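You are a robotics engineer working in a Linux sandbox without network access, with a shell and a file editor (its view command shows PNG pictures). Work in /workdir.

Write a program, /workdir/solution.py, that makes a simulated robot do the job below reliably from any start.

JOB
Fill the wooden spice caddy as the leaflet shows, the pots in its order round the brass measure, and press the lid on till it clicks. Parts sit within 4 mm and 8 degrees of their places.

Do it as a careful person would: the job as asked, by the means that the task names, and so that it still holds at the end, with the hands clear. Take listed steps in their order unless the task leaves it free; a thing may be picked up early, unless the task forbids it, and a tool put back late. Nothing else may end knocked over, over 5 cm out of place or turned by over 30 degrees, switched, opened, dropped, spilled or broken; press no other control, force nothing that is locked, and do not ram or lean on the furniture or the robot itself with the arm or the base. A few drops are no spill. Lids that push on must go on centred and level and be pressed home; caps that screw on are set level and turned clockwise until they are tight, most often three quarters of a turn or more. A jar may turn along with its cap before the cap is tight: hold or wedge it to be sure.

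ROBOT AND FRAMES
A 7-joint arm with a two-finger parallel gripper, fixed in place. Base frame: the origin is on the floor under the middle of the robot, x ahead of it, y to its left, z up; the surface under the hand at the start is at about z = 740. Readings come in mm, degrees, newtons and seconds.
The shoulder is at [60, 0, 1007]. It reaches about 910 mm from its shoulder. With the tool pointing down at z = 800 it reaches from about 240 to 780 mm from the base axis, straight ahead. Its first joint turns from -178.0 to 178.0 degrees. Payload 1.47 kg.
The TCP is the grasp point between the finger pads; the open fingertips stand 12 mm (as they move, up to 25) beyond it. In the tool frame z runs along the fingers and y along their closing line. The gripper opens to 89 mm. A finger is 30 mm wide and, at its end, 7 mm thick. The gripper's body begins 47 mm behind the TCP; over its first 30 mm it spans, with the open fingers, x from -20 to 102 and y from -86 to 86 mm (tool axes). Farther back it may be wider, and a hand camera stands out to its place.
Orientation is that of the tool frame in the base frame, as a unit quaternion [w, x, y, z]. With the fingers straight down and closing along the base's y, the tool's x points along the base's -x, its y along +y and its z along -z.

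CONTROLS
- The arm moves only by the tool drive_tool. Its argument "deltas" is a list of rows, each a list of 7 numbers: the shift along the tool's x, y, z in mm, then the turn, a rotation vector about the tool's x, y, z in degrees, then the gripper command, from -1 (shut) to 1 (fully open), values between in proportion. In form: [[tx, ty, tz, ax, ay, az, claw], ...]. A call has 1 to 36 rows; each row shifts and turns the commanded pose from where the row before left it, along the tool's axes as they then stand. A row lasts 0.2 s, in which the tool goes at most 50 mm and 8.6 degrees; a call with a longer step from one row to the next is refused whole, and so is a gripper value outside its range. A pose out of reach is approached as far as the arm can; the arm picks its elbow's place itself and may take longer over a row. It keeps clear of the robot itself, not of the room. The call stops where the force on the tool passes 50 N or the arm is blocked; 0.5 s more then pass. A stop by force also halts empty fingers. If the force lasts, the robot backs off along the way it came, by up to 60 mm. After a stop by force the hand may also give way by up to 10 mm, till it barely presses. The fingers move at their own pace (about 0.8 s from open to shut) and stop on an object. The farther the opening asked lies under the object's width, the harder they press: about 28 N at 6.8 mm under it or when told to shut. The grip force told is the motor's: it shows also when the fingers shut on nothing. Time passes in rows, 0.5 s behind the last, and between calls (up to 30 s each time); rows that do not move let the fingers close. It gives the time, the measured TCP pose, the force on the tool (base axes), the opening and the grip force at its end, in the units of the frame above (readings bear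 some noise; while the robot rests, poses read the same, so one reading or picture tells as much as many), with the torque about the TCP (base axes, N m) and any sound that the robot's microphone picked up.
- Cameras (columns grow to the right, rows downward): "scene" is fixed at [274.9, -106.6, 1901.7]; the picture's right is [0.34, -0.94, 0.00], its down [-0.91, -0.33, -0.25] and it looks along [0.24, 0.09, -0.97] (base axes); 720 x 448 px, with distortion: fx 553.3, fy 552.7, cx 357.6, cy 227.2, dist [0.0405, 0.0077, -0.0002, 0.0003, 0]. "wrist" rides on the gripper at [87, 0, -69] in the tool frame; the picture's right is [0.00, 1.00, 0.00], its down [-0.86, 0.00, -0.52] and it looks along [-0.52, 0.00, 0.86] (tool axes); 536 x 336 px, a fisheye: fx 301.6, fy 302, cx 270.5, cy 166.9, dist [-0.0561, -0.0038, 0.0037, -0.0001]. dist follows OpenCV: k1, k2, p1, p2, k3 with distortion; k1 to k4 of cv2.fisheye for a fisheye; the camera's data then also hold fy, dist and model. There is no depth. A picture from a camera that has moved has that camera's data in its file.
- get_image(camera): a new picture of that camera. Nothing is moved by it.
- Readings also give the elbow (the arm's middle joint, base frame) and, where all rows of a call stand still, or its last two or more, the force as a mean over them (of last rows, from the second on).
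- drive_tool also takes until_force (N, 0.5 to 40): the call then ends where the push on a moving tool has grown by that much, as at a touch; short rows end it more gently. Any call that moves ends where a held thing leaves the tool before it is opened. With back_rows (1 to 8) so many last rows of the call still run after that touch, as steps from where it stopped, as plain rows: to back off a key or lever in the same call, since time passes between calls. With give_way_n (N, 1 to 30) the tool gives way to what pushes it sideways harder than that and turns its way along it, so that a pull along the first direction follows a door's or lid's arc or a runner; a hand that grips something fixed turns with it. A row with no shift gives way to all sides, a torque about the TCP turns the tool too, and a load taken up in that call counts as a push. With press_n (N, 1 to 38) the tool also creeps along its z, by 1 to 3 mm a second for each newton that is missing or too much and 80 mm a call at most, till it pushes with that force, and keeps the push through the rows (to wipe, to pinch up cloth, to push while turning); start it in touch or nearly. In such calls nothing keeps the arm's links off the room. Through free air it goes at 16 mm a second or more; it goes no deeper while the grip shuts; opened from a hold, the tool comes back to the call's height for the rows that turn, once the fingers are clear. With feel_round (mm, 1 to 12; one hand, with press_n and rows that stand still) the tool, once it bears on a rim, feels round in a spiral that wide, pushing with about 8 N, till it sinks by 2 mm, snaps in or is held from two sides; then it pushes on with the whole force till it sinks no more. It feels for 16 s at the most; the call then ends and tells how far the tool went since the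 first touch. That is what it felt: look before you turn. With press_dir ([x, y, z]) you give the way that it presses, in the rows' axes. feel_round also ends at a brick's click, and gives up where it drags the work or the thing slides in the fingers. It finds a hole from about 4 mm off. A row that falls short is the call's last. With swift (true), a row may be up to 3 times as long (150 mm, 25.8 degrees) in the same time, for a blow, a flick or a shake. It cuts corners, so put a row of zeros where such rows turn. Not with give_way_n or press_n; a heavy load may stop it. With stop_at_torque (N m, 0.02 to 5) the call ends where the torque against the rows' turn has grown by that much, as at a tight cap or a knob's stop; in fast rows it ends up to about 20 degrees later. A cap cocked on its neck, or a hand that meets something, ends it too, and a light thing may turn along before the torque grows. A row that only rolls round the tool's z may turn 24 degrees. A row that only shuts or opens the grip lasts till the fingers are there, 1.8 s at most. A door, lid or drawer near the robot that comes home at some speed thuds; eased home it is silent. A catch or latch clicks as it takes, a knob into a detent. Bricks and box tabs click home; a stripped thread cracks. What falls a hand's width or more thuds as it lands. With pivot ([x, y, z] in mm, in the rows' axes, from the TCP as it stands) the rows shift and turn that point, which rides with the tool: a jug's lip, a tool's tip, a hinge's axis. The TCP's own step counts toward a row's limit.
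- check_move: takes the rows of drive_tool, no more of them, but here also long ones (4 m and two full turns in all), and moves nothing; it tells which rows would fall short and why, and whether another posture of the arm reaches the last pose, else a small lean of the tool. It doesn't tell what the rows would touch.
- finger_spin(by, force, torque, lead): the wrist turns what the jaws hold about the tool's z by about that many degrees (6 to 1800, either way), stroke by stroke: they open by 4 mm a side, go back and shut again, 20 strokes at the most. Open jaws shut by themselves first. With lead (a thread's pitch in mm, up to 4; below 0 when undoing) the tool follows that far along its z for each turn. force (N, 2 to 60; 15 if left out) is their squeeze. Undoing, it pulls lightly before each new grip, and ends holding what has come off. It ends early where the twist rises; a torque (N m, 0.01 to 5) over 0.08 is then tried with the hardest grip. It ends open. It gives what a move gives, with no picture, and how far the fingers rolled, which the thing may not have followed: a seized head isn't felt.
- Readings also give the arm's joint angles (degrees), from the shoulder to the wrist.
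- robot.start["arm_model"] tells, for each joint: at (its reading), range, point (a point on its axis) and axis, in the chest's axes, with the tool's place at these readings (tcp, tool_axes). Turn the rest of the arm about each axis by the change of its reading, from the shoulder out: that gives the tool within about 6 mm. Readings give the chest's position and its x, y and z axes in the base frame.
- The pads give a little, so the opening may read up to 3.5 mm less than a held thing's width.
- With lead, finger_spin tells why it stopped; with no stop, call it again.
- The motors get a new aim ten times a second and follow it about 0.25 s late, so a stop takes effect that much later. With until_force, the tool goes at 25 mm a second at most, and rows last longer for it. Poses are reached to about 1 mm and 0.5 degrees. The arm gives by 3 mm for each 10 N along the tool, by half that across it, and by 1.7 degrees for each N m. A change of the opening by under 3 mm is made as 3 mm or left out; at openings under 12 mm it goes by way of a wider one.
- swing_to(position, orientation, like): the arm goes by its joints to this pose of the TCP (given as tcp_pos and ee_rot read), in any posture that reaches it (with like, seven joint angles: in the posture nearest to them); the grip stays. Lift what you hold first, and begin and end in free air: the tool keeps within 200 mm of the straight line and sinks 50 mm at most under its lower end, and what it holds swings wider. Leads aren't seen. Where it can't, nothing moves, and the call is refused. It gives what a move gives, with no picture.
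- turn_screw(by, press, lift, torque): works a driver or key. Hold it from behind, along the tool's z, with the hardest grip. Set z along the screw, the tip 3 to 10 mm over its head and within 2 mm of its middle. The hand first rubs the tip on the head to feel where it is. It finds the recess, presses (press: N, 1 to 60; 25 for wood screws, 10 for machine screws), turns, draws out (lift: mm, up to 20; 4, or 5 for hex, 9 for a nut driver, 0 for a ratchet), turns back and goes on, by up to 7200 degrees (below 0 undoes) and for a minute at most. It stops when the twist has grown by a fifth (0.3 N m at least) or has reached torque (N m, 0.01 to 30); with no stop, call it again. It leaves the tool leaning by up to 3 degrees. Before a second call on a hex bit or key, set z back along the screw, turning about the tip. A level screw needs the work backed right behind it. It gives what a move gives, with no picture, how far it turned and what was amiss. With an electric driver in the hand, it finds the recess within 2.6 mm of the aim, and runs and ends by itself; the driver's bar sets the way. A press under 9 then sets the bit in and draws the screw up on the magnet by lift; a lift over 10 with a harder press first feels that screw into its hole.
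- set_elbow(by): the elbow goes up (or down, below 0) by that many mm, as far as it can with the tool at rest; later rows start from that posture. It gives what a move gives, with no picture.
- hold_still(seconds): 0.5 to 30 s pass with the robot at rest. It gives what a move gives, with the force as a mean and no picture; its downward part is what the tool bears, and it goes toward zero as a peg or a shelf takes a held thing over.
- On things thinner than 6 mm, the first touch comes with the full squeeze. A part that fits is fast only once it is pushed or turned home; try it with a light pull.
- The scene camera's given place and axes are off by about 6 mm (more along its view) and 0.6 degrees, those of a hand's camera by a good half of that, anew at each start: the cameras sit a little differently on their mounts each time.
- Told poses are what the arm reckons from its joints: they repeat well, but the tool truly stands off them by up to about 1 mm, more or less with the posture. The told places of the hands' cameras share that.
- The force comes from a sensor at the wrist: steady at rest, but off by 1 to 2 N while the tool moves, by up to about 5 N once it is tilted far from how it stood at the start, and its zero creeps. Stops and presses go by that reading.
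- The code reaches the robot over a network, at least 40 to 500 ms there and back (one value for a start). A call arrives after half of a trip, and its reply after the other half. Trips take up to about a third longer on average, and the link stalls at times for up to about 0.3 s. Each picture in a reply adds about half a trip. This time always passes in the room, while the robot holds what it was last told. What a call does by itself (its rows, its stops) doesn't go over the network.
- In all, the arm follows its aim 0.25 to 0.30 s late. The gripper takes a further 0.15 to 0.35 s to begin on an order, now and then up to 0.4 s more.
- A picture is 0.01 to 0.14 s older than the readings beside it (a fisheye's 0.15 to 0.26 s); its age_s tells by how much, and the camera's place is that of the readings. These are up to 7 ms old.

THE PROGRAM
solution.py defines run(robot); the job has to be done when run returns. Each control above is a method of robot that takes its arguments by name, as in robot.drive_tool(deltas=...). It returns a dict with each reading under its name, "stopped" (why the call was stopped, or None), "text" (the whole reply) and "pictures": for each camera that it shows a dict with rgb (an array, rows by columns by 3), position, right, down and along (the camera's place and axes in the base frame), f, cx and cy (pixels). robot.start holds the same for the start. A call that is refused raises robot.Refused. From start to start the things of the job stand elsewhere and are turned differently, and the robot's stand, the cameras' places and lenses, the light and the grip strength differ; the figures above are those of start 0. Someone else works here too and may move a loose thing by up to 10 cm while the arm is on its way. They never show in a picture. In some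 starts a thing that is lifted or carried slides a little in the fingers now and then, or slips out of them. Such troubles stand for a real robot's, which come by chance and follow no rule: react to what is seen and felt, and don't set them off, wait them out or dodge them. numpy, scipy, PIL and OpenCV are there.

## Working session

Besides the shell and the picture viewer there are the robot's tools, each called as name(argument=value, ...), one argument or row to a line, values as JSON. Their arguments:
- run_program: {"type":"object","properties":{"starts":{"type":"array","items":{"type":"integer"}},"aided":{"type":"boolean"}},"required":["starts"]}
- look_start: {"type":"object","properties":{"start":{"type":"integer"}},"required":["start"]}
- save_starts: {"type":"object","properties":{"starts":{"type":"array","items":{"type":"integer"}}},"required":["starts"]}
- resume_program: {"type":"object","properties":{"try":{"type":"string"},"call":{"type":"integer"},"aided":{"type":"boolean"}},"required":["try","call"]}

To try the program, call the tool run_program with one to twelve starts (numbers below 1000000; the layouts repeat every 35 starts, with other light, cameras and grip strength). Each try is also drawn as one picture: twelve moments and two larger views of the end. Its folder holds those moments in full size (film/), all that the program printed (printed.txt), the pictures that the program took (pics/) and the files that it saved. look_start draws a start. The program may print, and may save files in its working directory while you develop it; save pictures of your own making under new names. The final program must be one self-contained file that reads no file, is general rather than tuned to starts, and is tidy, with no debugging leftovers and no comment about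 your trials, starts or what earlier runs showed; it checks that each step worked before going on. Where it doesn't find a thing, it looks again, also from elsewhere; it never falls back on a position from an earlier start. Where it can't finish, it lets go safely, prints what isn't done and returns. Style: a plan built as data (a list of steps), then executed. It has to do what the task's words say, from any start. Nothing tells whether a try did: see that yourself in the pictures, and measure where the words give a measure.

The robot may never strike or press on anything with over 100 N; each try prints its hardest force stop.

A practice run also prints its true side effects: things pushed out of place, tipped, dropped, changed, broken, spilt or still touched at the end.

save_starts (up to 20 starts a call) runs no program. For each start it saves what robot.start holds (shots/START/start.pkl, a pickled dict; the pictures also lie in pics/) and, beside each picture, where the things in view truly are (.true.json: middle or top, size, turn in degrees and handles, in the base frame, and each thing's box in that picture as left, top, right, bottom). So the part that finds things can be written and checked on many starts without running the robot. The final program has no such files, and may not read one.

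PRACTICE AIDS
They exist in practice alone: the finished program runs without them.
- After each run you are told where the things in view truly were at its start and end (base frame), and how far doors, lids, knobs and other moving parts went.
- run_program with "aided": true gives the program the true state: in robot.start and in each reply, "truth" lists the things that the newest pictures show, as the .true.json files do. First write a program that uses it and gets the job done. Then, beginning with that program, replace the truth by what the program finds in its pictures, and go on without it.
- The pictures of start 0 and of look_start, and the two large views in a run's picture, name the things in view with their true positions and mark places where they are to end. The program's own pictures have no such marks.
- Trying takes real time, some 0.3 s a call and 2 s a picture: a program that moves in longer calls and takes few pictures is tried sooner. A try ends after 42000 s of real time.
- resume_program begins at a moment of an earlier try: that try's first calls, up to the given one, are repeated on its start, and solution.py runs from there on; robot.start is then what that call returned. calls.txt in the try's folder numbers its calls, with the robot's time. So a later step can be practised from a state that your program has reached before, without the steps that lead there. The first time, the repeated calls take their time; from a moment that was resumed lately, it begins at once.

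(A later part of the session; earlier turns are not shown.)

```bash
cd /workdir; cat src/d_plan.py
```

```text
# ---------------------------------------------------------------- what stands where, and how to take it

ROOM = Grid((620.0, -100.0), 400, 750, 2.0)
CARRY_HEIGHT = TABLE + CADDY_HEIGHT - HOLE_DEPTH + POT.height + 16
LOOK_RISE, SLIDE_LENGTH = 70.0, 70.0
PICK_PLAY, PLACE_PLAY = 8.0, 3.0
BACK_TILT, FORWARD_TILT = -30.0, 55.0
FOREIGN_RADIUS, FOREIGN_HEIGHT = 27.0, 15.0


def cheapest(options):
    return min(options, key=lambda option: option[0])


@dataclass(frozen=True)
class Grasp:
    """How a part is taken, and the tool's yaws where it is picked up and set down.

    The pads touch it `drop` under its top and end `bite` beyond there; open, they clear it by `play`.
    """
    tilt: float
    drop: float
    bite: float = 9.0
    play: float = PICK_PLAY
    pick_yaw: float = 0.0
    place_yaw: float = 0.0

    def pose(self, shape, top, yaw):
        fingers = Pose(top, yaw, self.tilt).axes[:, 2]
        reach = fingertip(2 * shape.grip_radius) - self.bite
        return Pose(top - self.drop * UP - reach * fingers, yaw, self.tilt)


def grasps(most_tilt, **fingers):
    return [Grasp(tilt, drop, **fingers) for tilt, drop in product(np.arange(0.0, most_tilt + 1, 5), (9.0, 4.0))]


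UPRIGHT, LEANING, STRETCHED, SNUG = grasps(20), grasps(30), grasps(65), grasps(65, bite=4.5, play=PLACE_PLAY)


@dataclass(frozen=True)
class Righting:
    """A move of a fallen part: the poses that take it and set it down, its width there, and its new spot."""
    pick: Pose
    down: Pose
    width: float
    play: float
    spot: np.ndarray = None

    def result(self, rest):
        """How a part that rests so is turned by this move."""
        return rest.pointing(self.down.axes @ self.pick.axes.T @ rest.axes[:, 2])


class Table:
    """What has been seen on the table; `bare` tells where on the grid ROOM no foreign thing stands."""

    def __init__(self):
        self.caddy, self.leaflets, self.bare, self.foreign = None, [], None, []
        self.loose, self.last_seen, self.seated = {}, {}, []
        self.blocked = []

    def standing(self, name, place):
        """The top of a part that stands on the table, as high as the camera measures it."""
        return at_height(place, self.caddy.top[2] - CADDY_HEIGHT + SHAPES[name].height)

    def forget(self, name, place):
        self.loose.pop(name, None)
        self.last_seen[name] = place

    def open_ground(self, grid):
        """The cells of a grid where loose parts may stand."""
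        clear = grid.beyond(self.caddy.top, CADDY_RADIUS + 10) & ~grid.beyond(self.caddy.top, 680)
        for foot, angle in self.leaflets:
            back, side, _ = np.moveaxis((grid.points - foot) @ turn("z", angle), -1, 0)
            clear &= (back < 0) | (abs(side) > LEAFLET_WIDTH / 2)
        return clear

    def notice(self, views, grid):
        """Note the upright loose parts that some views show on a grid; returns their names."""
        def within_range(name):
            return clear & ~grid.beyond(self.loose[name], MOVED_AT_MOST) if name in self.loose else clear

        clear, found = self.open_ground(grid), {}
        if "lid" not in self.seated:
            found["lid"] = find_lid(views, grid, within_range("lid") & grid.beyond(self.caddy.top, 200))
            if found["lid"] is not None:
                clear &= grid.beyond(found["lid"], LID_RADIUS + 10)
        pots = find_pots(views, grid, clear, {name: self.loose.get(name) for name in RING if name not in self.seated})
        for top in pots.values():
            clear &= grid.beyond(top, 30)
        if "measure" not in self.seated:
            found["measure"] = find_measure(views, grid, within_range("measure"))
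        found = {name: self.standing(name, top) for name, top in {**found, **pots}.items() if top is not None}
        self.loose.update(found)
        return list(found)

    def chart(self, views):
        """Note the leaflets, the parts and the foreign things that views of the whole table show."""
        self.leaflets = find_leaflets(views, ROOM)
        self.bare = ROOM.share(views, TABLE, is_table)
        self.notice(views, ROOM)
        for top, radius in self.posts():
            self.bare[~ROOM.beyond(top, radius + 20)] = 1.0
        seen = ROOM.share(views, TABLE, lambda colour: 1.0) * self.open_ground(ROOM)
        island = (ROOM.mean(seen, 0, 75) > 0.9) & (ROOM.mean(self.bare, 75, 95) > 0.55)
        spots = ROOM.peaks(ROOM.mean(1 - self.bare, 0, FOREIGN_RADIUS) * island, 0.7, 2 * FOREIGN_RADIUS, 16)
        self.foreign = [(place + (TABLE + FOREIGN_HEIGHT) * UP, FOREIGN_RADIUS) for place, _ in spots]

    def newcomers(self, name, views):
        """Places on the table where something of a part's size has turned up that is no known thing."""
        radius, posts = SHAPES[name].radius, self.posts((name,))
        views = [view.without(cylinder(top, size + 2, TABLE) for top, size in posts) for view in views]
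        clear = self.open_ground(ROOM) & (ROOM.mean(self.bare, 0, radius) > 0.6)
        odd = ROOM.share(views, TABLE + radius, is_brass if name == "measure" else lambda colour: ~is_table(colour))
        blobs = ROOM.mean(odd, 0, radius) - 0.5 * ROOM.mean(odd, 1.5 * radius, 2.5 * radius)
        return [at_height(place, TABLE + radius) for place, _ in ROOM.peaks(crests(blobs) * clear, 0.08, 30, 12)]

    def intruders(self, name, views):
        """Places on the caddy, or on the parts in it, where something else than these is seen."""
        radius, top = SHAPES[name].radius, self.caddy.top
        seated = [cylinder(self.caddy.seat(other), SHAPES[other].radius + 2, top[2]) for other in self.seated]
        views, grid, places = [view.without(seated) for view in views], Grid(top, 140, 140, 2.0), []
        for z in (top[2] + 16, top[2] + 44)[:1 + bool(seated)]:
            odd = grid.share(views, z, lambda colour: ~is_walnut(colour) & ~is_table(colour))
            blobs = crests(grid.mean(odd, 0, radius + 3)) * ~grid.beyond(top, CADDY_RADIUS)
            places += [at_height(place, z) for place, _ in grid.peaks(blobs, 0.15, 30, 3)]
        return places

    def posts(self, without=()):
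        """The things on the table as upright cylinders: (middle of the top, radius)."""
        tops = {**self.loose, **{name: self.caddy.seat(name) for name in self.seated}}
        posts = [(top, SHAPES[name].grip_radius) for name, top in tops.items() if name not in without]
        if "lid" in tops and "lid" not in without:
            posts.append((tops["lid"] - (LID.height - LID_WALL) * UP, LID_RADIUS))
        return posts + [(self.caddy.top, CADDY_RADIUS)] + self.foreign

    def strain(self, pose, opening, without=()):
        """How tight a pose is for the arm's reach and the hand's room; inf if too tight."""
        slack = min(pose.slack, pose.shifted(LOOK_RISE * UP).slack)
        if (slack < 3 or abs(pose.yaw - bearing(pose.place)) > 160
                or apart(pose.place - HAND_LENGTH * pose.axes[:, 2], SHOULDER) < 170):
            return np.inf
        posts = self.posts(without)
        room = min(clearance(pose.place + hand_points(opening) @ pose.axes.T, posts, self.leaflets),
                   clearance(pose.wrist[None], posts, self.leaflets) - WRIST_RADIUS)
        tried = sum(apart(pose.place, old.place) < 15 and abs(pose.yaw - old.yaw) < 30 for old in self.blocked)
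        return 3 * max(0, 8 - room) + max(0, 16 - slack) + 40 * tried if room > 1.5 else np.inf

    def approach(self, pose):
        """A pose over a grip from which to look at it, drawn back where the open hand would graze a leaflet."""
        for back in (0, 20, 40):
            above = pose.shifted(LOOK_RISE * UP - back * pose.axes[:, 2])
            if clearance(above.place + hand_points(FULL_OPENING) @ above.axes.T, [], self.leaflets) > 10:
                break
        return above

    def side_views(self, place):
        """Two poses from which the camera sees a place aslant, from different sides."""
        poses = [viewpoint(place, 240, bearing(place) + yaw, tilt)
                 for yaw, tilt in ((-45, -8), (45, -8), (-45, 10), (45, 10), (0, 62), (-30, 31), (30, 31), (0, 45))]
        return [pose for pose in poses if self.strain(pose, FULL_OPENING) == 0][:2] or [overview(place, 330)]

    def best_yaw(self, name, grasp, top, play, without):
        """The least strain, and its yaw, with which the hand gets to a part's top."""
        shape, best = SHAPES[name], (np.inf, None)
        for offset in sorted(np.arange(-130.0, 131.0, 5.0), key=abs):
            if abs(offset) / 30 < best[0]:
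                pose = grasp.pose(shape, top, bearing(top) + offset)
                strain = self.strain(pose, 2 * (shape.grip_radius + play), (name, *without))
                best = cheapest([best, (abs(offset) / 30 + strain, pose.yaw)])
        return best

    def plan_grasp(self, name, goal, options, without=()):
        """The easiest of some grasps that takes a loose part to a goal, or None."""
        best = (np.inf, None)
        for grasp in options:
            cost = grasp.tilt / 2 + 9.0 - grasp.drop
            for top, play, end in ((self.loose[name], grasp.play, "pick_yaw"), (goal, PLACE_PLAY, "place_yaw")):
                if cost < best[0]:
                    strain, yaw = self.best_yaw(name, grasp, top, play, without)
                    grasp, cost = replace(grasp, **{end: yaw}), cost + strain
            best = cheapest([best, (cost, grasp)])
        return best[1]

    def reach_for(self, name, point, yaw, tilt, opening):
        """The cost of gripping a part round a point, and the tool's pose for that."""
        pose = Grasp(tilt, 0.0).pose(SHAPES[name], point, wrap(yaw, bearing(point)))
        return self.strain(pose, opening, (name,)) + abs(pose.yaw - bearing(point)) / 30, pose

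    def fallen_grips(self, name, rest):
        """The ways to take a fallen part and turn it to a steady rest: (cost, move, height of the grip then)."""
        shape, axis = SHAPES[name], rest.axes[:, 2]
        end = shape.height / 2 - 9.0
        for side, tilt, along, (play, lift) in product(
                range(0, 360, 30), (BACK_TILT, -20, -10, 0, 15, 30, 45, 55, 65),
                [end] if shape is LID else [0.0, end, -end], ((PICK_PLAY, 0.0), (PLACE_PLAY, 0.0), (2.0, 4.5))):
            across = abs(axis @ heading(rest.yaw + side + 90.0))
            by_ends = across > 0.999 and not along
            if across > 0.15 and not by_ends:
                continue
            width = shape.height if by_ends else 2 * shape.grip_radius
            point = rest.middle + along * axis + lift * UP
            point[2] = max(point[2], TABLE + 19.5)
            cost, pick = self.reach_for(name, point, rest.yaw + side, tilt, width + 2 * play)
            cost += 5 * across + abs(along) / 5 + lift - play
            for down_tilt in np.arange(BACK_TILT, FORWARD_TILT + 1, 5):
                move = Righting(pick, replace(pick, tilt=down_tilt), width, play)
                lean = move.result(rest).lean
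                quarters = round(lean / 90)
                effort = 30 * quarters + (lean - 90 * quarters) ** 2 / 12 + abs(down_tilt) / 10
                height = shape.height / 2 + along * (1 - quarters)
                if height > 15:
                    yield cost + effort, move, max(height, 24.0)

    def plan_righting(self, name, rest):
        """The easiest move that stands a fallen part on the table, or lays it so that this can be done next."""
        pick_cost, move, height = cheapest(self.fallen_grips(name, rest))
        best = (np.inf, None)
        for spot, offset in product(self.free_spots(name, rest.middle), range(-120, 121, 30)):
            point, yaw = at_height(spot, TABLE + height), bearing(spot) + offset
            cost, down = self.reach_for(name, point, yaw, move.down.tilt, move.width + 2 * PLACE_PLAY)
            move = replace(move, down=down, spot=spot)
            if move.result(rest).lean > 45:
                cost += self.reach_for(name, point, move.result(rest).yaw, BACK_TILT, move.width + 2 * PICK_PLAY)[0]
            best = cheapest([best, (pick_cost + cost + apart(spot, rest.middle) / 50, move)])
        if best[1] is None:
            raise Setback(f"{title(name)} has fallen where it can't be reached")
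        return best[1]

    def plan_slide(self, name, place):
        """A pose with the shut fingertips on top of a part, and a free way along which to slide it nearer."""
        shape, side, best = SHAPES[name], bearing(place), (np.inf, None, None)
        touch = at_height(place, TABLE + LID_WALL) + (-85.0 if shape is LID else 6.0) * heading(side)
        foot = circle(at_height(place, TABLE + 14), shape.radius)[:, 0]
        for veer, offset, tilt in product(range(-75, 76, 15), range(-60, 61, 15), (20, 35, 50, 65)):
            way, pose = -SLIDE_LENGTH * heading(side + veer), Pose(touch, side + offset, tilt)
            pose = pose.shifted(pose.axes @ [15.0, 0.0, -fingertip(0.0)])
            swept = np.concatenate([foot + share * way for share in (0.3, 0.6, 1.0)])
            room = clearance(swept, self.posts((name,)), self.leaflets)
            if room > 2:
                strain = sum(self.strain(pose.shifted(share * way), 0.0, (name,)) for share in (0, 1))
                best = cheapest([best, (strain - 2 * room + (abs(veer) + abs(offset) / 3 + tilt) / 10, pose, way)])
        if best[1] is None:
            raise Setback(f"{title(name)} can't be reached")
        return best[1:]

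    def free_spots(self, name, near, least=0.0):
        """Tops of a part if it stood on bare table within easy reach, at least so far from a place."""
        def distance(place):
            return np.linalg.norm(ROOM.points[..., :2] - place[:2], axis=-1)

        radius = SHAPES[name].radius
        gap = np.minimum(np.min([distance(top) - size for top, size in self.posts((name,))], axis=0) - radius, 60)
        free = ((ROOM.mean(self.bare, 0, radius + 25) > 0.85) & (gap > 12) & (distance(near) >= least)
                & (distance(SHOULDER) > 330) & (distance(SHOULDER) < 660))
        spots = ROOM.peaks(np.where(free, 8 * gap - distance(near), -np.inf), -np.inf, 70, 16)
        if not spots:
            raise Setback(f"there is no free spot for {title(name)}")
        return [self.standing(name, place) for place, _ in spots]
```

```bash
cd /workdir; cat src/e_job.py
```

```text
# ---------------------------------------------------------------- doing the job

# The least agreement of an outline with a picture's edges; a looser one does where other signs confirm it.
CADDY_FIT, PART_FIT, LOOSE_FIT = 0.57, 0.43, 0.34


@dataclass(frozen=True)
class Hold:
    """A part in the fingers: its width, its top in the tool frame, and the tool's tilt for setting it down."""
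    name: str
    width: float
    top: np.ndarray
    tilt: float

    def pose(self, top, yaw):
        """The tool's pose in which the part has its top at a place."""
        return Pose(top - Pose(top, yaw, self.tilt).axes @ self.top, yaw, self.tilt)


class Job:
    """The steps of the plan and the skills they use. A step that has raised a Setback can be begun anew."""

    def __init__(self, robot):
        self.arm, self.camera, self.table = Arm(robot), Camera(), Table()
        self.hold = None

    # ------------------------------------------------------------ getting about

    def glide(self, goal, speed=48):
        """Move to a pose, by a way nearer the robot if the straight one grazes a leaflet."""
        points = hand_points(FULL_OPENING)[::5]

        def room(pose):
            body = pose.place + points @ pose.axes.T
            if self.hold:
                top, shape = pose.place + pose.axes @ self.hold.top, SHAPES[self.hold.name]
                body = np.concatenate([body, cylinder(top, shape.radius, top[2] - shape.height)])
            return min(clearance(body, [], self.table.leaflets), pose.slack + 10)

        start = self.arm.pose
        rooms = [room(start.toward(goal, share)) for share in np.linspace(0, 1, 15)]
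        if min(rooms) < min(15, rooms[0], rooms[-1]) - 1:
            for pose in (start, goal):
                self.arm.move(pose.shifted([np.clip(420 - pose.place[0], -100, 0), 0, 0]), speed)
        self.arm.move(goal, speed)

    def unwind(self):
        """Rise into free air, and there bring the arm to its easiest posture."""
        side = bearing(self.arm.place)
        ready = Pose(at_height(SHOULDER + 520 * heading(side), TABLE + 290), side, 10.0)
        LOG('unwind', self.arm.state['joint angles'], self.arm.pose)
        with suppress(OutOfReach):
            self.glide(replace(self.arm.pose, place=ready.place))
        self.arm.swing(ready)

    def go(self, goal, speed=48):
        """Move to a pose, from an easier posture if the present one falls short."""
        try:
            self.glide(goal, speed)
        except OutOfReach:
            self.unwind()
            self.glide(goal, speed)

    def travel(self, goal):
        """Bring the open hand to a pose, staying above the things on the table."""
        arm = self.arm
        if arm.pose.place[2] < TABLE + 110:
            with suppress(OutOfReach):
                arm.move(arm.pose.at_height(TABLE + 120), 20)
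        if arm.opening < FULL_OPENING:
            arm.grip(FULL_OPENING)
        if arm.awkward:
            self.unwind()
        self.go(goal)

    # ------------------------------------------------------------ looking

    def look(self, pose=None):
        if pose is not None:
            self.travel(pose)
        return View(self.arm.call("get_image", camera="wrist")["pictures"]["wrist"], self.camera, self.arm.width)

    def look_over(self, place, distance):
        """Two views down on a place, from side by side."""
        return [self.look(overview(place + shift, distance)) for shift in ((-60, 60, 0), (-60, -60, 0))]

    def look_round(self, side):
        """Views of the table to both sides of a line ahead."""
        return [self.look(overview((x, side + y), 460))
                for x, y in ((680, 290), (420, 230), (380, -50), (580, -230))]

    def survey(self):
        """Find the caddy, calibrate the camera on it, and find everything else."""
        table = self.table
        self.arm.swing(overview((620, 0), 520))
        views = [self.look()]
        rough = find_caddy(views, ROOM)
        for place in ((500, -300), (500, 300), (420, 0)):
            if rough is None:
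                views.append(self.look(overview(place, 460)))
                rough = find_caddy(views, ROOM)
        if rough is None:
            raise Setback("the caddy was not found")
        views += self.look_round(rough.top[1])
        near = [self.look(viewpoint(rough.top, distance, bearing(rough.top) + yaw, tilt))
                for distance, yaw, tilt in ((330, 0, 25), (180, -80, 0), (190, 0, 15), (220, 80, 0))]
        caddy, mount, support = calibrate(near + views[-2:], rough)
        LOG('calib', caddy, mount, support)
        if support < CADDY_FIT:
            raise Setback("the caddy's holes could not be measured")
        table.caddy, self.camera.mount = caddy, mount
        table.chart([View(view.lens, self.camera, FULL_OPENING) for view in views + near[:1]])
        LOG('loose', table.loose, table.leaflets)

    def check_caddy(self, view):
        """Update the caddy's place from a near view; tells whether it is still about there."""
        caddy, support = fit_caddy(view, self.table.caddy, self.table.seated)
        LOG('caddy', caddy.top - self.table.caddy.top, caddy.angle - self.table.caddy.angle, support)
        if support > CADDY_FIT:
            self.table.caddy = caddy
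        return support > CADDY_FIT

    def follow_caddy(self):
        """Find the caddy again after it has been moved."""
        table = self.table
        old = table.caddy
        rough = find_caddy(self.look_over(old.top, 380), Grid(old.top, 300, 300, 2.0), old.angle, table.seated)
        if rough is not None:
            table.caddy = Caddy(at_height(rough.top, old.top[2]), rough.angle)
            if self.check_caddy(self.look(viewpoint(rough.top, 220, bearing(rough.top), 10))):
                return
        table.caddy = old
        raise Setback("the caddy was not found again")

    def sits(self, name, views):
        """Whether a part is in its seat, by the views given or else by further ones."""
        seat = self.table.caddy.seat(name)
        for view in chain(views, map(self.look, self.table.side_views(seat))):
            top, support = fit_standing(view, SHAPES[name].rim, seat)
            LOG('after', name, top - seat, support)
            if support > PART_FIT and apart(top, seat) < 3.5 and not wrong_spice(name, view, top):
                return True
        return False

    def leads(self, name, views, grid):
        """Where the views suggest that a missing part may be: (way to look for it, place, span)."""
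        table, shape = self.table, SHAPES[name]
        places = [table.loose.pop(name) - shape.height / 2 * UP] if name in table.notice(views, grid) else []
        if shape is LID:
            toward = at_height(table.last_seen.get(name, table.caddy.top), table.caddy.top[2]) - table.caddy.top
            on_caddy = table.caddy.top + 100 * unit(toward) + 48 * UP
            return [(find_askew, place, 10) for place in places] + [(find_askew, on_caddy, 120)]
        places += [place for place in table.newcomers(name, views) if all(apart(place, p) > 12 for p in places)]
        return ([(find_on_table, place, 14) for place in places]
                + [(find_askew, place, 16) for place in table.intruders(name, views)])

    def identify(self, name, views, grid):
        """How a part rests, if the views and a closer look show it; one that stands on the table is noted."""
        table, shape = self.table, SHAPES[name]
        fits = [(*find(views, shape, place, span), find) for find, place, span in self.leads(name, views, grid)]
        LOG('leads', name, [(rest, score) for rest, score, _ in fits])
        for rest, score, find in sorted(fits, key=lambda fit: -fit[1]):
            least = PART_FIT if find is find_askew else LOOSE_FIT
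            if score < least - 0.04:
                continue
            near = [self.look(pose) for pose in table.side_views(rest.middle)]
            rest, score = find(near, shape, rest.middle, 4)
            LOG('found', name, rest, score)
            if score > max(least, table.caddy.emptiness(near, shape, rest.middle)):
                around = Grid(rest.middle, 2 * shape.radius, 2 * shape.radius, 1.0)
                if not rest.stands(shape) or name in table.notice(near, around):
                    return rest
        return None

    def search(self, name):
        """Find a part where it was last seen, or else anywhere, and stand it on the table if it has fallen."""
        table = self.table
        for _ in range(6):
            place = table.last_seen.get(name, table.caddy.top)
            views = self.look_over(place, 380 if name == "lid" else 330)
            rest = (self.identify(name, views, Grid(place, 250, 250, 2.0))
                    or self.identify(name, views + self.look_round(table.caddy.top[1]), ROOM))
            if rest is None:
                raise Setback(f"{title(name)} was not found")
            if rest.stands(SHAPES[name]):
                return
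            self.right(name, rest)
        raise Setback(f"{title(name)} could not be stood up")

    def gather(self):
        """Find the parts that have gone missing; one may have fallen into its own seat."""
        table = self.table
        for name in [name for name in table.last_seen if name not in (*table.loose, *table.seated)]:
            if apart(table.last_seen[name], table.caddy.seat(name)) < 60 and self.sits(name, []):
                table.seated.append(name)
            elif name not in table.loose:
                self.search(name)

    # ------------------------------------------------------------ handling

    @property
    def gripping(self):
        return abs(self.arm.width - self.hold.width) < 3

    def close_on(self, name, pose, width, play):
        """Lower the fingers round a part from above it, and grip it."""
        arm = self.arm
        arm.grip(width + 2 * play)
        arm.move(pose.shifted(45 * UP))
        if arm.feel_way(-45 * UP, 6):
            self.table.blocked.append(pose)
            raise Setback(f"the fingers met something on the way to {title(name)}")
        arm.grip(0.0)
        if abs(arm.width - width) >= 3:
            arm.grip(width + 2 * play)
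            raise Setback(f"the fingers missed {title(name)}")

    def pick(self, name, grasp):
        """Take a loose part, after a near look at it and its neighbours."""
        shape, table = SHAPES[name], self.table
        expected, width = table.loose[name], 2 * shape.grip_radius
        view = self.look(table.approach(grasp.pose(shape, expected, grasp.pick_yaw)))
        half = MOVED_AT_MOST + shape.radius
        seen = name in table.notice([view], Grid(expected, half, half, 2.0 if shape is LID else 1.0))
        top, support = fit_standing(view, shape, table.loose[name])
        LOG('spot', name, seen, expected, top, support)
        if support < (LOOSE_FIT if seen else PART_FIT):
            table.forget(name, expected)
            raise Setback(f"{title(name)} is not where it was seen")
        table.loose[name] = top
        pose = grasp.pose(shape, top, grasp.pick_yaw)
        if apart(top, expected) > 12 or table.strain(pose, width + 2 * grasp.play, (name,)) == np.inf:
            raise Setback(f"{title(name)} stands differently than planned for")
        self.close_on(name, pose, width, grasp.play)
        view = self.look()
        top, support = fit_standing(view, shape, top)
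        LOG('gripped', name, self.arm.width, top, support)
        table.forget(name, top)
        if support < LOOSE_FIT or wrong_spice(name, view, top):
            self.arm.grip(width + 2 * grasp.play)
            raise Setback(f"what the fingers hold does not look like {title(name)}")
        self.hold = Hold(name, width, (top - view.tcp) @ view.tool_axes, grasp.tilt)

    def carry(self, top, yaw):
        """Lift the held part over all others and bring it above a place."""
        hover = self.hold.pose(at_height(top, CARRY_HEIGHT + SHAPES[self.hold.name].height), yaw)
        if self.arm.pose.place[2] < hover.place[2] - 3:
            self.arm.move(self.arm.pose.at_height(hover.place[2]), 20)
        self.go(hover, 35)

    def check_hold(self):
        """Measure how the part sits in the fingers now; returns the view, with the part masked out."""
        hold, shape, view = self.hold, SHAPES[self.hold.name], self.look()
        expected, lean = view.tcp + view.tool_axes @ hold.top, hold.tilt - self.arm.pose.tilt
        top, lean, support = fit_held(view, shape, expected, -lean)
        LOG('held', hold.name, (top - expected) @ view.tool_axes, lean, support)
        if support < LOOSE_FIT or not self.gripping:
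            raise Setback(f"{title(hold.name)} has slipped")
        tilt = self.arm.pose.tilt - lean
        if np.linalg.norm(top - expected) > 2 or abs(tilt - hold.tilt) > 1.5:
            self.hold = replace(hold, top=(top - view.tcp) @ view.tool_axes, tilt=tilt)
        return view.without([cylinder(top, shape.grip_radius + 1, top[2] - (30 if shape is LID else shape.height))])

    def release(self):
        """Open the fingers just clear of the held part, and lift them off it."""
        arm = self.arm
        arm.grip(self.hold.width + 2 * PLACE_PLAY)
        self.hold = None
        arm.move(arm.pose.shifted(LOOK_RISE * UP), 20)
        arm.grip(FULL_OPENING)

    def put_down(self, top, yaw):
        """Set the held part on the table."""
        name, arm = self.hold.name, self.arm
        self.carry(top, yaw)
        down = self.hold.pose(top, yaw)
        arm.feel_way((down.place[2] - arm.pose.place[2] - 10) * UP, 4)
        LOG('down', name, arm.place - down.place)
        if arm.place[2] > down.place[2] + 20 or not self.gripping:
            raise Setback(f"{title(name)} did not come down on the table")
        self.table.loose[name] = top
        self.release()

    def put_aside(self):
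        """Set the held part on the easiest free spot of the table."""
        hold, options = self.hold, []
        for spot, offset in product(self.table.free_spots(hold.name, self.arm.place), (0, -45, 45)):
            pose = hold.pose(spot, bearing(spot) + offset)
            options.append((self.table.strain(pose, hold.width + 2 * PLACE_PLAY, (hold.name,)), spot, pose.yaw))
        self.put_down(*cheapest(options)[1:])

    def slide(self, name, place):
        """Draw a part that can't be gripped where it is toward the robot, with the fingertips on its top."""
        arm, table = self.arm, self.table
        pose, way = table.plan_slide(name, place)
        LOG('slide', name, place, pose, way)
        self.travel(table.approach(pose))
        arm.grip(0.0)
        arm.move(pose.shifted(15 * UP), 20)
        table.forget(name, place)
        if arm.feel_way(-27 * UP, 3):
            LOG('touch', arm.place - pose.place, arm.state['wrist_force'])
            arm.press(6)
            LOG('pressed', arm.place - pose.place, arm.state['wrist_force'])
            stopped = arm.feel_way(way, 12)
            LOG('slid', stopped, arm.place - pose.place, arm.state['wrist_force'])
            table.forget(name, place + arm.place - pose.place)
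        arm.move(arm.pose.shifted(LOOK_RISE * UP), 20)

    def shift(self, name, away=0.0):
        """Stand a loose part on a free spot within easy reach, after any neighbour that is in the way."""
        table = self.table
        goals = table.free_spots(name, table.loose[name], away)[:4]
        for options, goal in product((STRETCHED, SNUG), goals):
            grasp = table.plan_grasp(name, goal, options)
            if grasp is not None:
                LOG('shift', name, goal, grasp)
                self.pick(name, grasp)
                self.put_down(goal, grasp.place_yaw)
                return
        for other in sorted(table.loose, key=lambda other: apart(table.loose[other], table.loose[name]))[1:5]:
            if not away and any(table.plan_grasp(name, goal, SNUG, (other,)) for goal in goals):
                self.shift(other, 100.0)
                return
        raise Setback(f"{title(name)} can't be reached")

    def right(self, name, rest):
        """Stand a fallen part on the table, or lay it so that this can be done next."""
        self.table.forget(name, rest.middle)
        move = self.table.plan_righting(name, rest)
        LOG('right', name, rest, move)
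        self.travel(self.table.approach(move.pick))
        self.close_on(name, move.pick, move.width, move.play)
        self.hold = Hold(name, move.width, (move.spot - move.down.place) @ move.down.axes, move.down.tilt)
        self.arm.move(move.pick.shifted(LOOK_RISE * UP), 20)
        self.put_down(move.spot, move.down.yaw)
        self.table.forget(name, move.spot)

    def take(self, name):
        """Pick a part up so that it can be seated; returns the yaw for seating it."""
        table = self.table
        for options in (UPRIGHT, LEANING, LEANING, LEANING):
            grasp = table.plan_grasp(name, table.caddy.seat(name), options)
            LOG('grasp', name, grasp)
            if grasp is not None:
                self.pick(name, grasp)
                return grasp.place_yaw
            self.shift(name)
        raise Setback(f"no grasp takes {title(name)} to its place")

    def insert(self, yaw):
        """Lower the held part into its seat, giving way to the chamfer; tells whether it is home."""
        name, arm = self.hold.name, self.arm
        overlap = SHAPES[name].overlap
        home = self.hold.pose(self.table.caddy.seat(name), yaw)

        def gap():
            return arm.place[2] - home.place[2]

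        arm.move(home.shifted((overlap + 8) * UP), 15)
        arm.feel_way(-(overlap + 12) * UP, 4)
        LOG('insert', name, arm.place - home.place)
        for _ in range(2):
            if gap() > 1.8 and self.gripping:
                arm.press(8, give_way_n=1.0)
                LOG('eased', arm.place - home.place)
        return self.gripping and (gap() < 2.5 or name == "lid" and self.clicked)

    @property
    def clicked(self):
        return any(word in sound for sound in self.arm.sounds for word in ("snap", "click"))

    # ------------------------------------------------------------ the steps

    def seat(self, name):
        """Put a part in its place in or on the caddy."""
        table = self.table
        self.gather()
        if name in table.seated:
            return
        if name not in table.loose:
            self.search(name)
        yaw = self.take(name)
        self.arm.sounds.clear()
        for _ in range(3):
            self.carry(table.caddy.seat(name), yaw)
            if not self.check_caddy(self.check_hold()):
                self.put_aside()
                self.follow_caddy()
                raise Setback("the caddy has been moved")
            if self.insert(yaw):
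                break
        else:
            raise Setback(f"{title(name)} does not go home")
        table.forget(name, table.caddy.seat(name))
        self.release()
        if not self.sits(name, [self.look()]):
            raise Setback(f"{title(name)} is not in its place")
        table.seated.append(name)

    def check_filling(self):
        """See that the measure and all pots are still in their places, and put back any that is not."""
        table = self.table
        views = [self.look(viewpoint(table.caddy.top, 260, bearing(table.caddy.top), 12))]
        if not self.check_caddy(views[0]):
            self.follow_caddy()
        table.seated = [name for name in table.seated if self.sits(name, views)]
        for name in FILLING:
            self.seat(name)

    def cover(self):
        """Set the lid on the caddy, once the filling has been checked."""
        self.gather()
        if "lid" not in self.table.seated:
            self.check_filling()
            self.seat("lid")

    def press_lid(self):
        """Press on the knob with the shut fingertips till the lid clicks; one that won't is taken off again."""
        arm, table = self.arm, self.table
        self.cover()
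        home = Pose(table.caddy.seat("lid") + fingertip(0.0) * UP, arm.pose.yaw)
        self.travel(home.shifted(45 * UP))
        arm.grip(0.0)
        arm.move(home.shifted(15 * UP))
        arm.feel_way(-22 * UP, 4)
        for force in (20, 30, 38):
            arm.press(force, give_way_n=3.0)
            LOG('press', force, arm.place - home.place, arm.state['wrist_force'])
            if self.clicked:
                break
        gap = arm.place[2] - home.place[2]
        arm.move(home.shifted(60 * UP), 20)
        if not self.clicked:
            table.seated.remove("lid")
            table.loose["lid"] = table.caddy.seat("lid") + max(gap, 0) * UP
            self.shift("lid")
            raise Setback("the lid did not click home")

    def withdraw(self):
        """Take the open hand up and back from the caddy."""
        self.travel(overview(self.table.caddy.top - (80, 0, 0), 380))

    # ------------------------------------------------------------ after a setback

    def recover(self):
        """Empty the hand, noting where a part that has left it may be."""
        if self.hold is None:
            return
        name = self.hold.name
        if self.gripping:
            self.put_aside()
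            self.table.forget(name, self.table.loose[name])
        else:
            self.table.forget(name, self.arm.place)
            self.hold = None
            self.arm.call("hold_still", seconds=2.0)

    def give_up(self):
        """Let go of anything held once it rests on something, and lift the hand clear."""
        arm = self.arm
        with suppress(Setback):
            self.recover()
        with suppress(Setback):
            if self.hold:
                arm.feel_way((TABLE + 25 - arm.place[2]) * UP, 4)
                self.release()
            self.travel(arm.pose.at_height(max(arm.place[2], TABLE + 160)))


# ---------------------------------------------------------------- the plan

PLAN = [
    ("find the caddy and its parts", Job.survey, ()),
    *[(f"seat {title(name)}", Job.seat, (name,))
      for name in ("measure", "beige", "black", "green", "white", "brown", "red", "yellow")],
    ("check the filling and set the lid on", Job.cover, ()),
    ("press the lid till it clicks", Job.press_lid, ()),
    ("take the hand away", Job.withdraw, ()),
]
ATTEMPTS = 6


def run(robot):
    """Work through the plan, trying each step again after a setback."""
    job = Job(robot)
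    for index, (words, action, arguments) in enumerate(PLAN):
        for _ in range(ATTEMPTS):
            try:
                job.recover()
                action(job, *arguments)
                break
            except Setback as setback:
                print(f"{words}: {setback}")
                LOG('SETBACK', words, setback)
        else:
            job.give_up()
            print("Not done:", "; ".join(step[0] for step in PLAN[index:]))
            return
    print("The caddy is filled and its lid has clicked home.")
```

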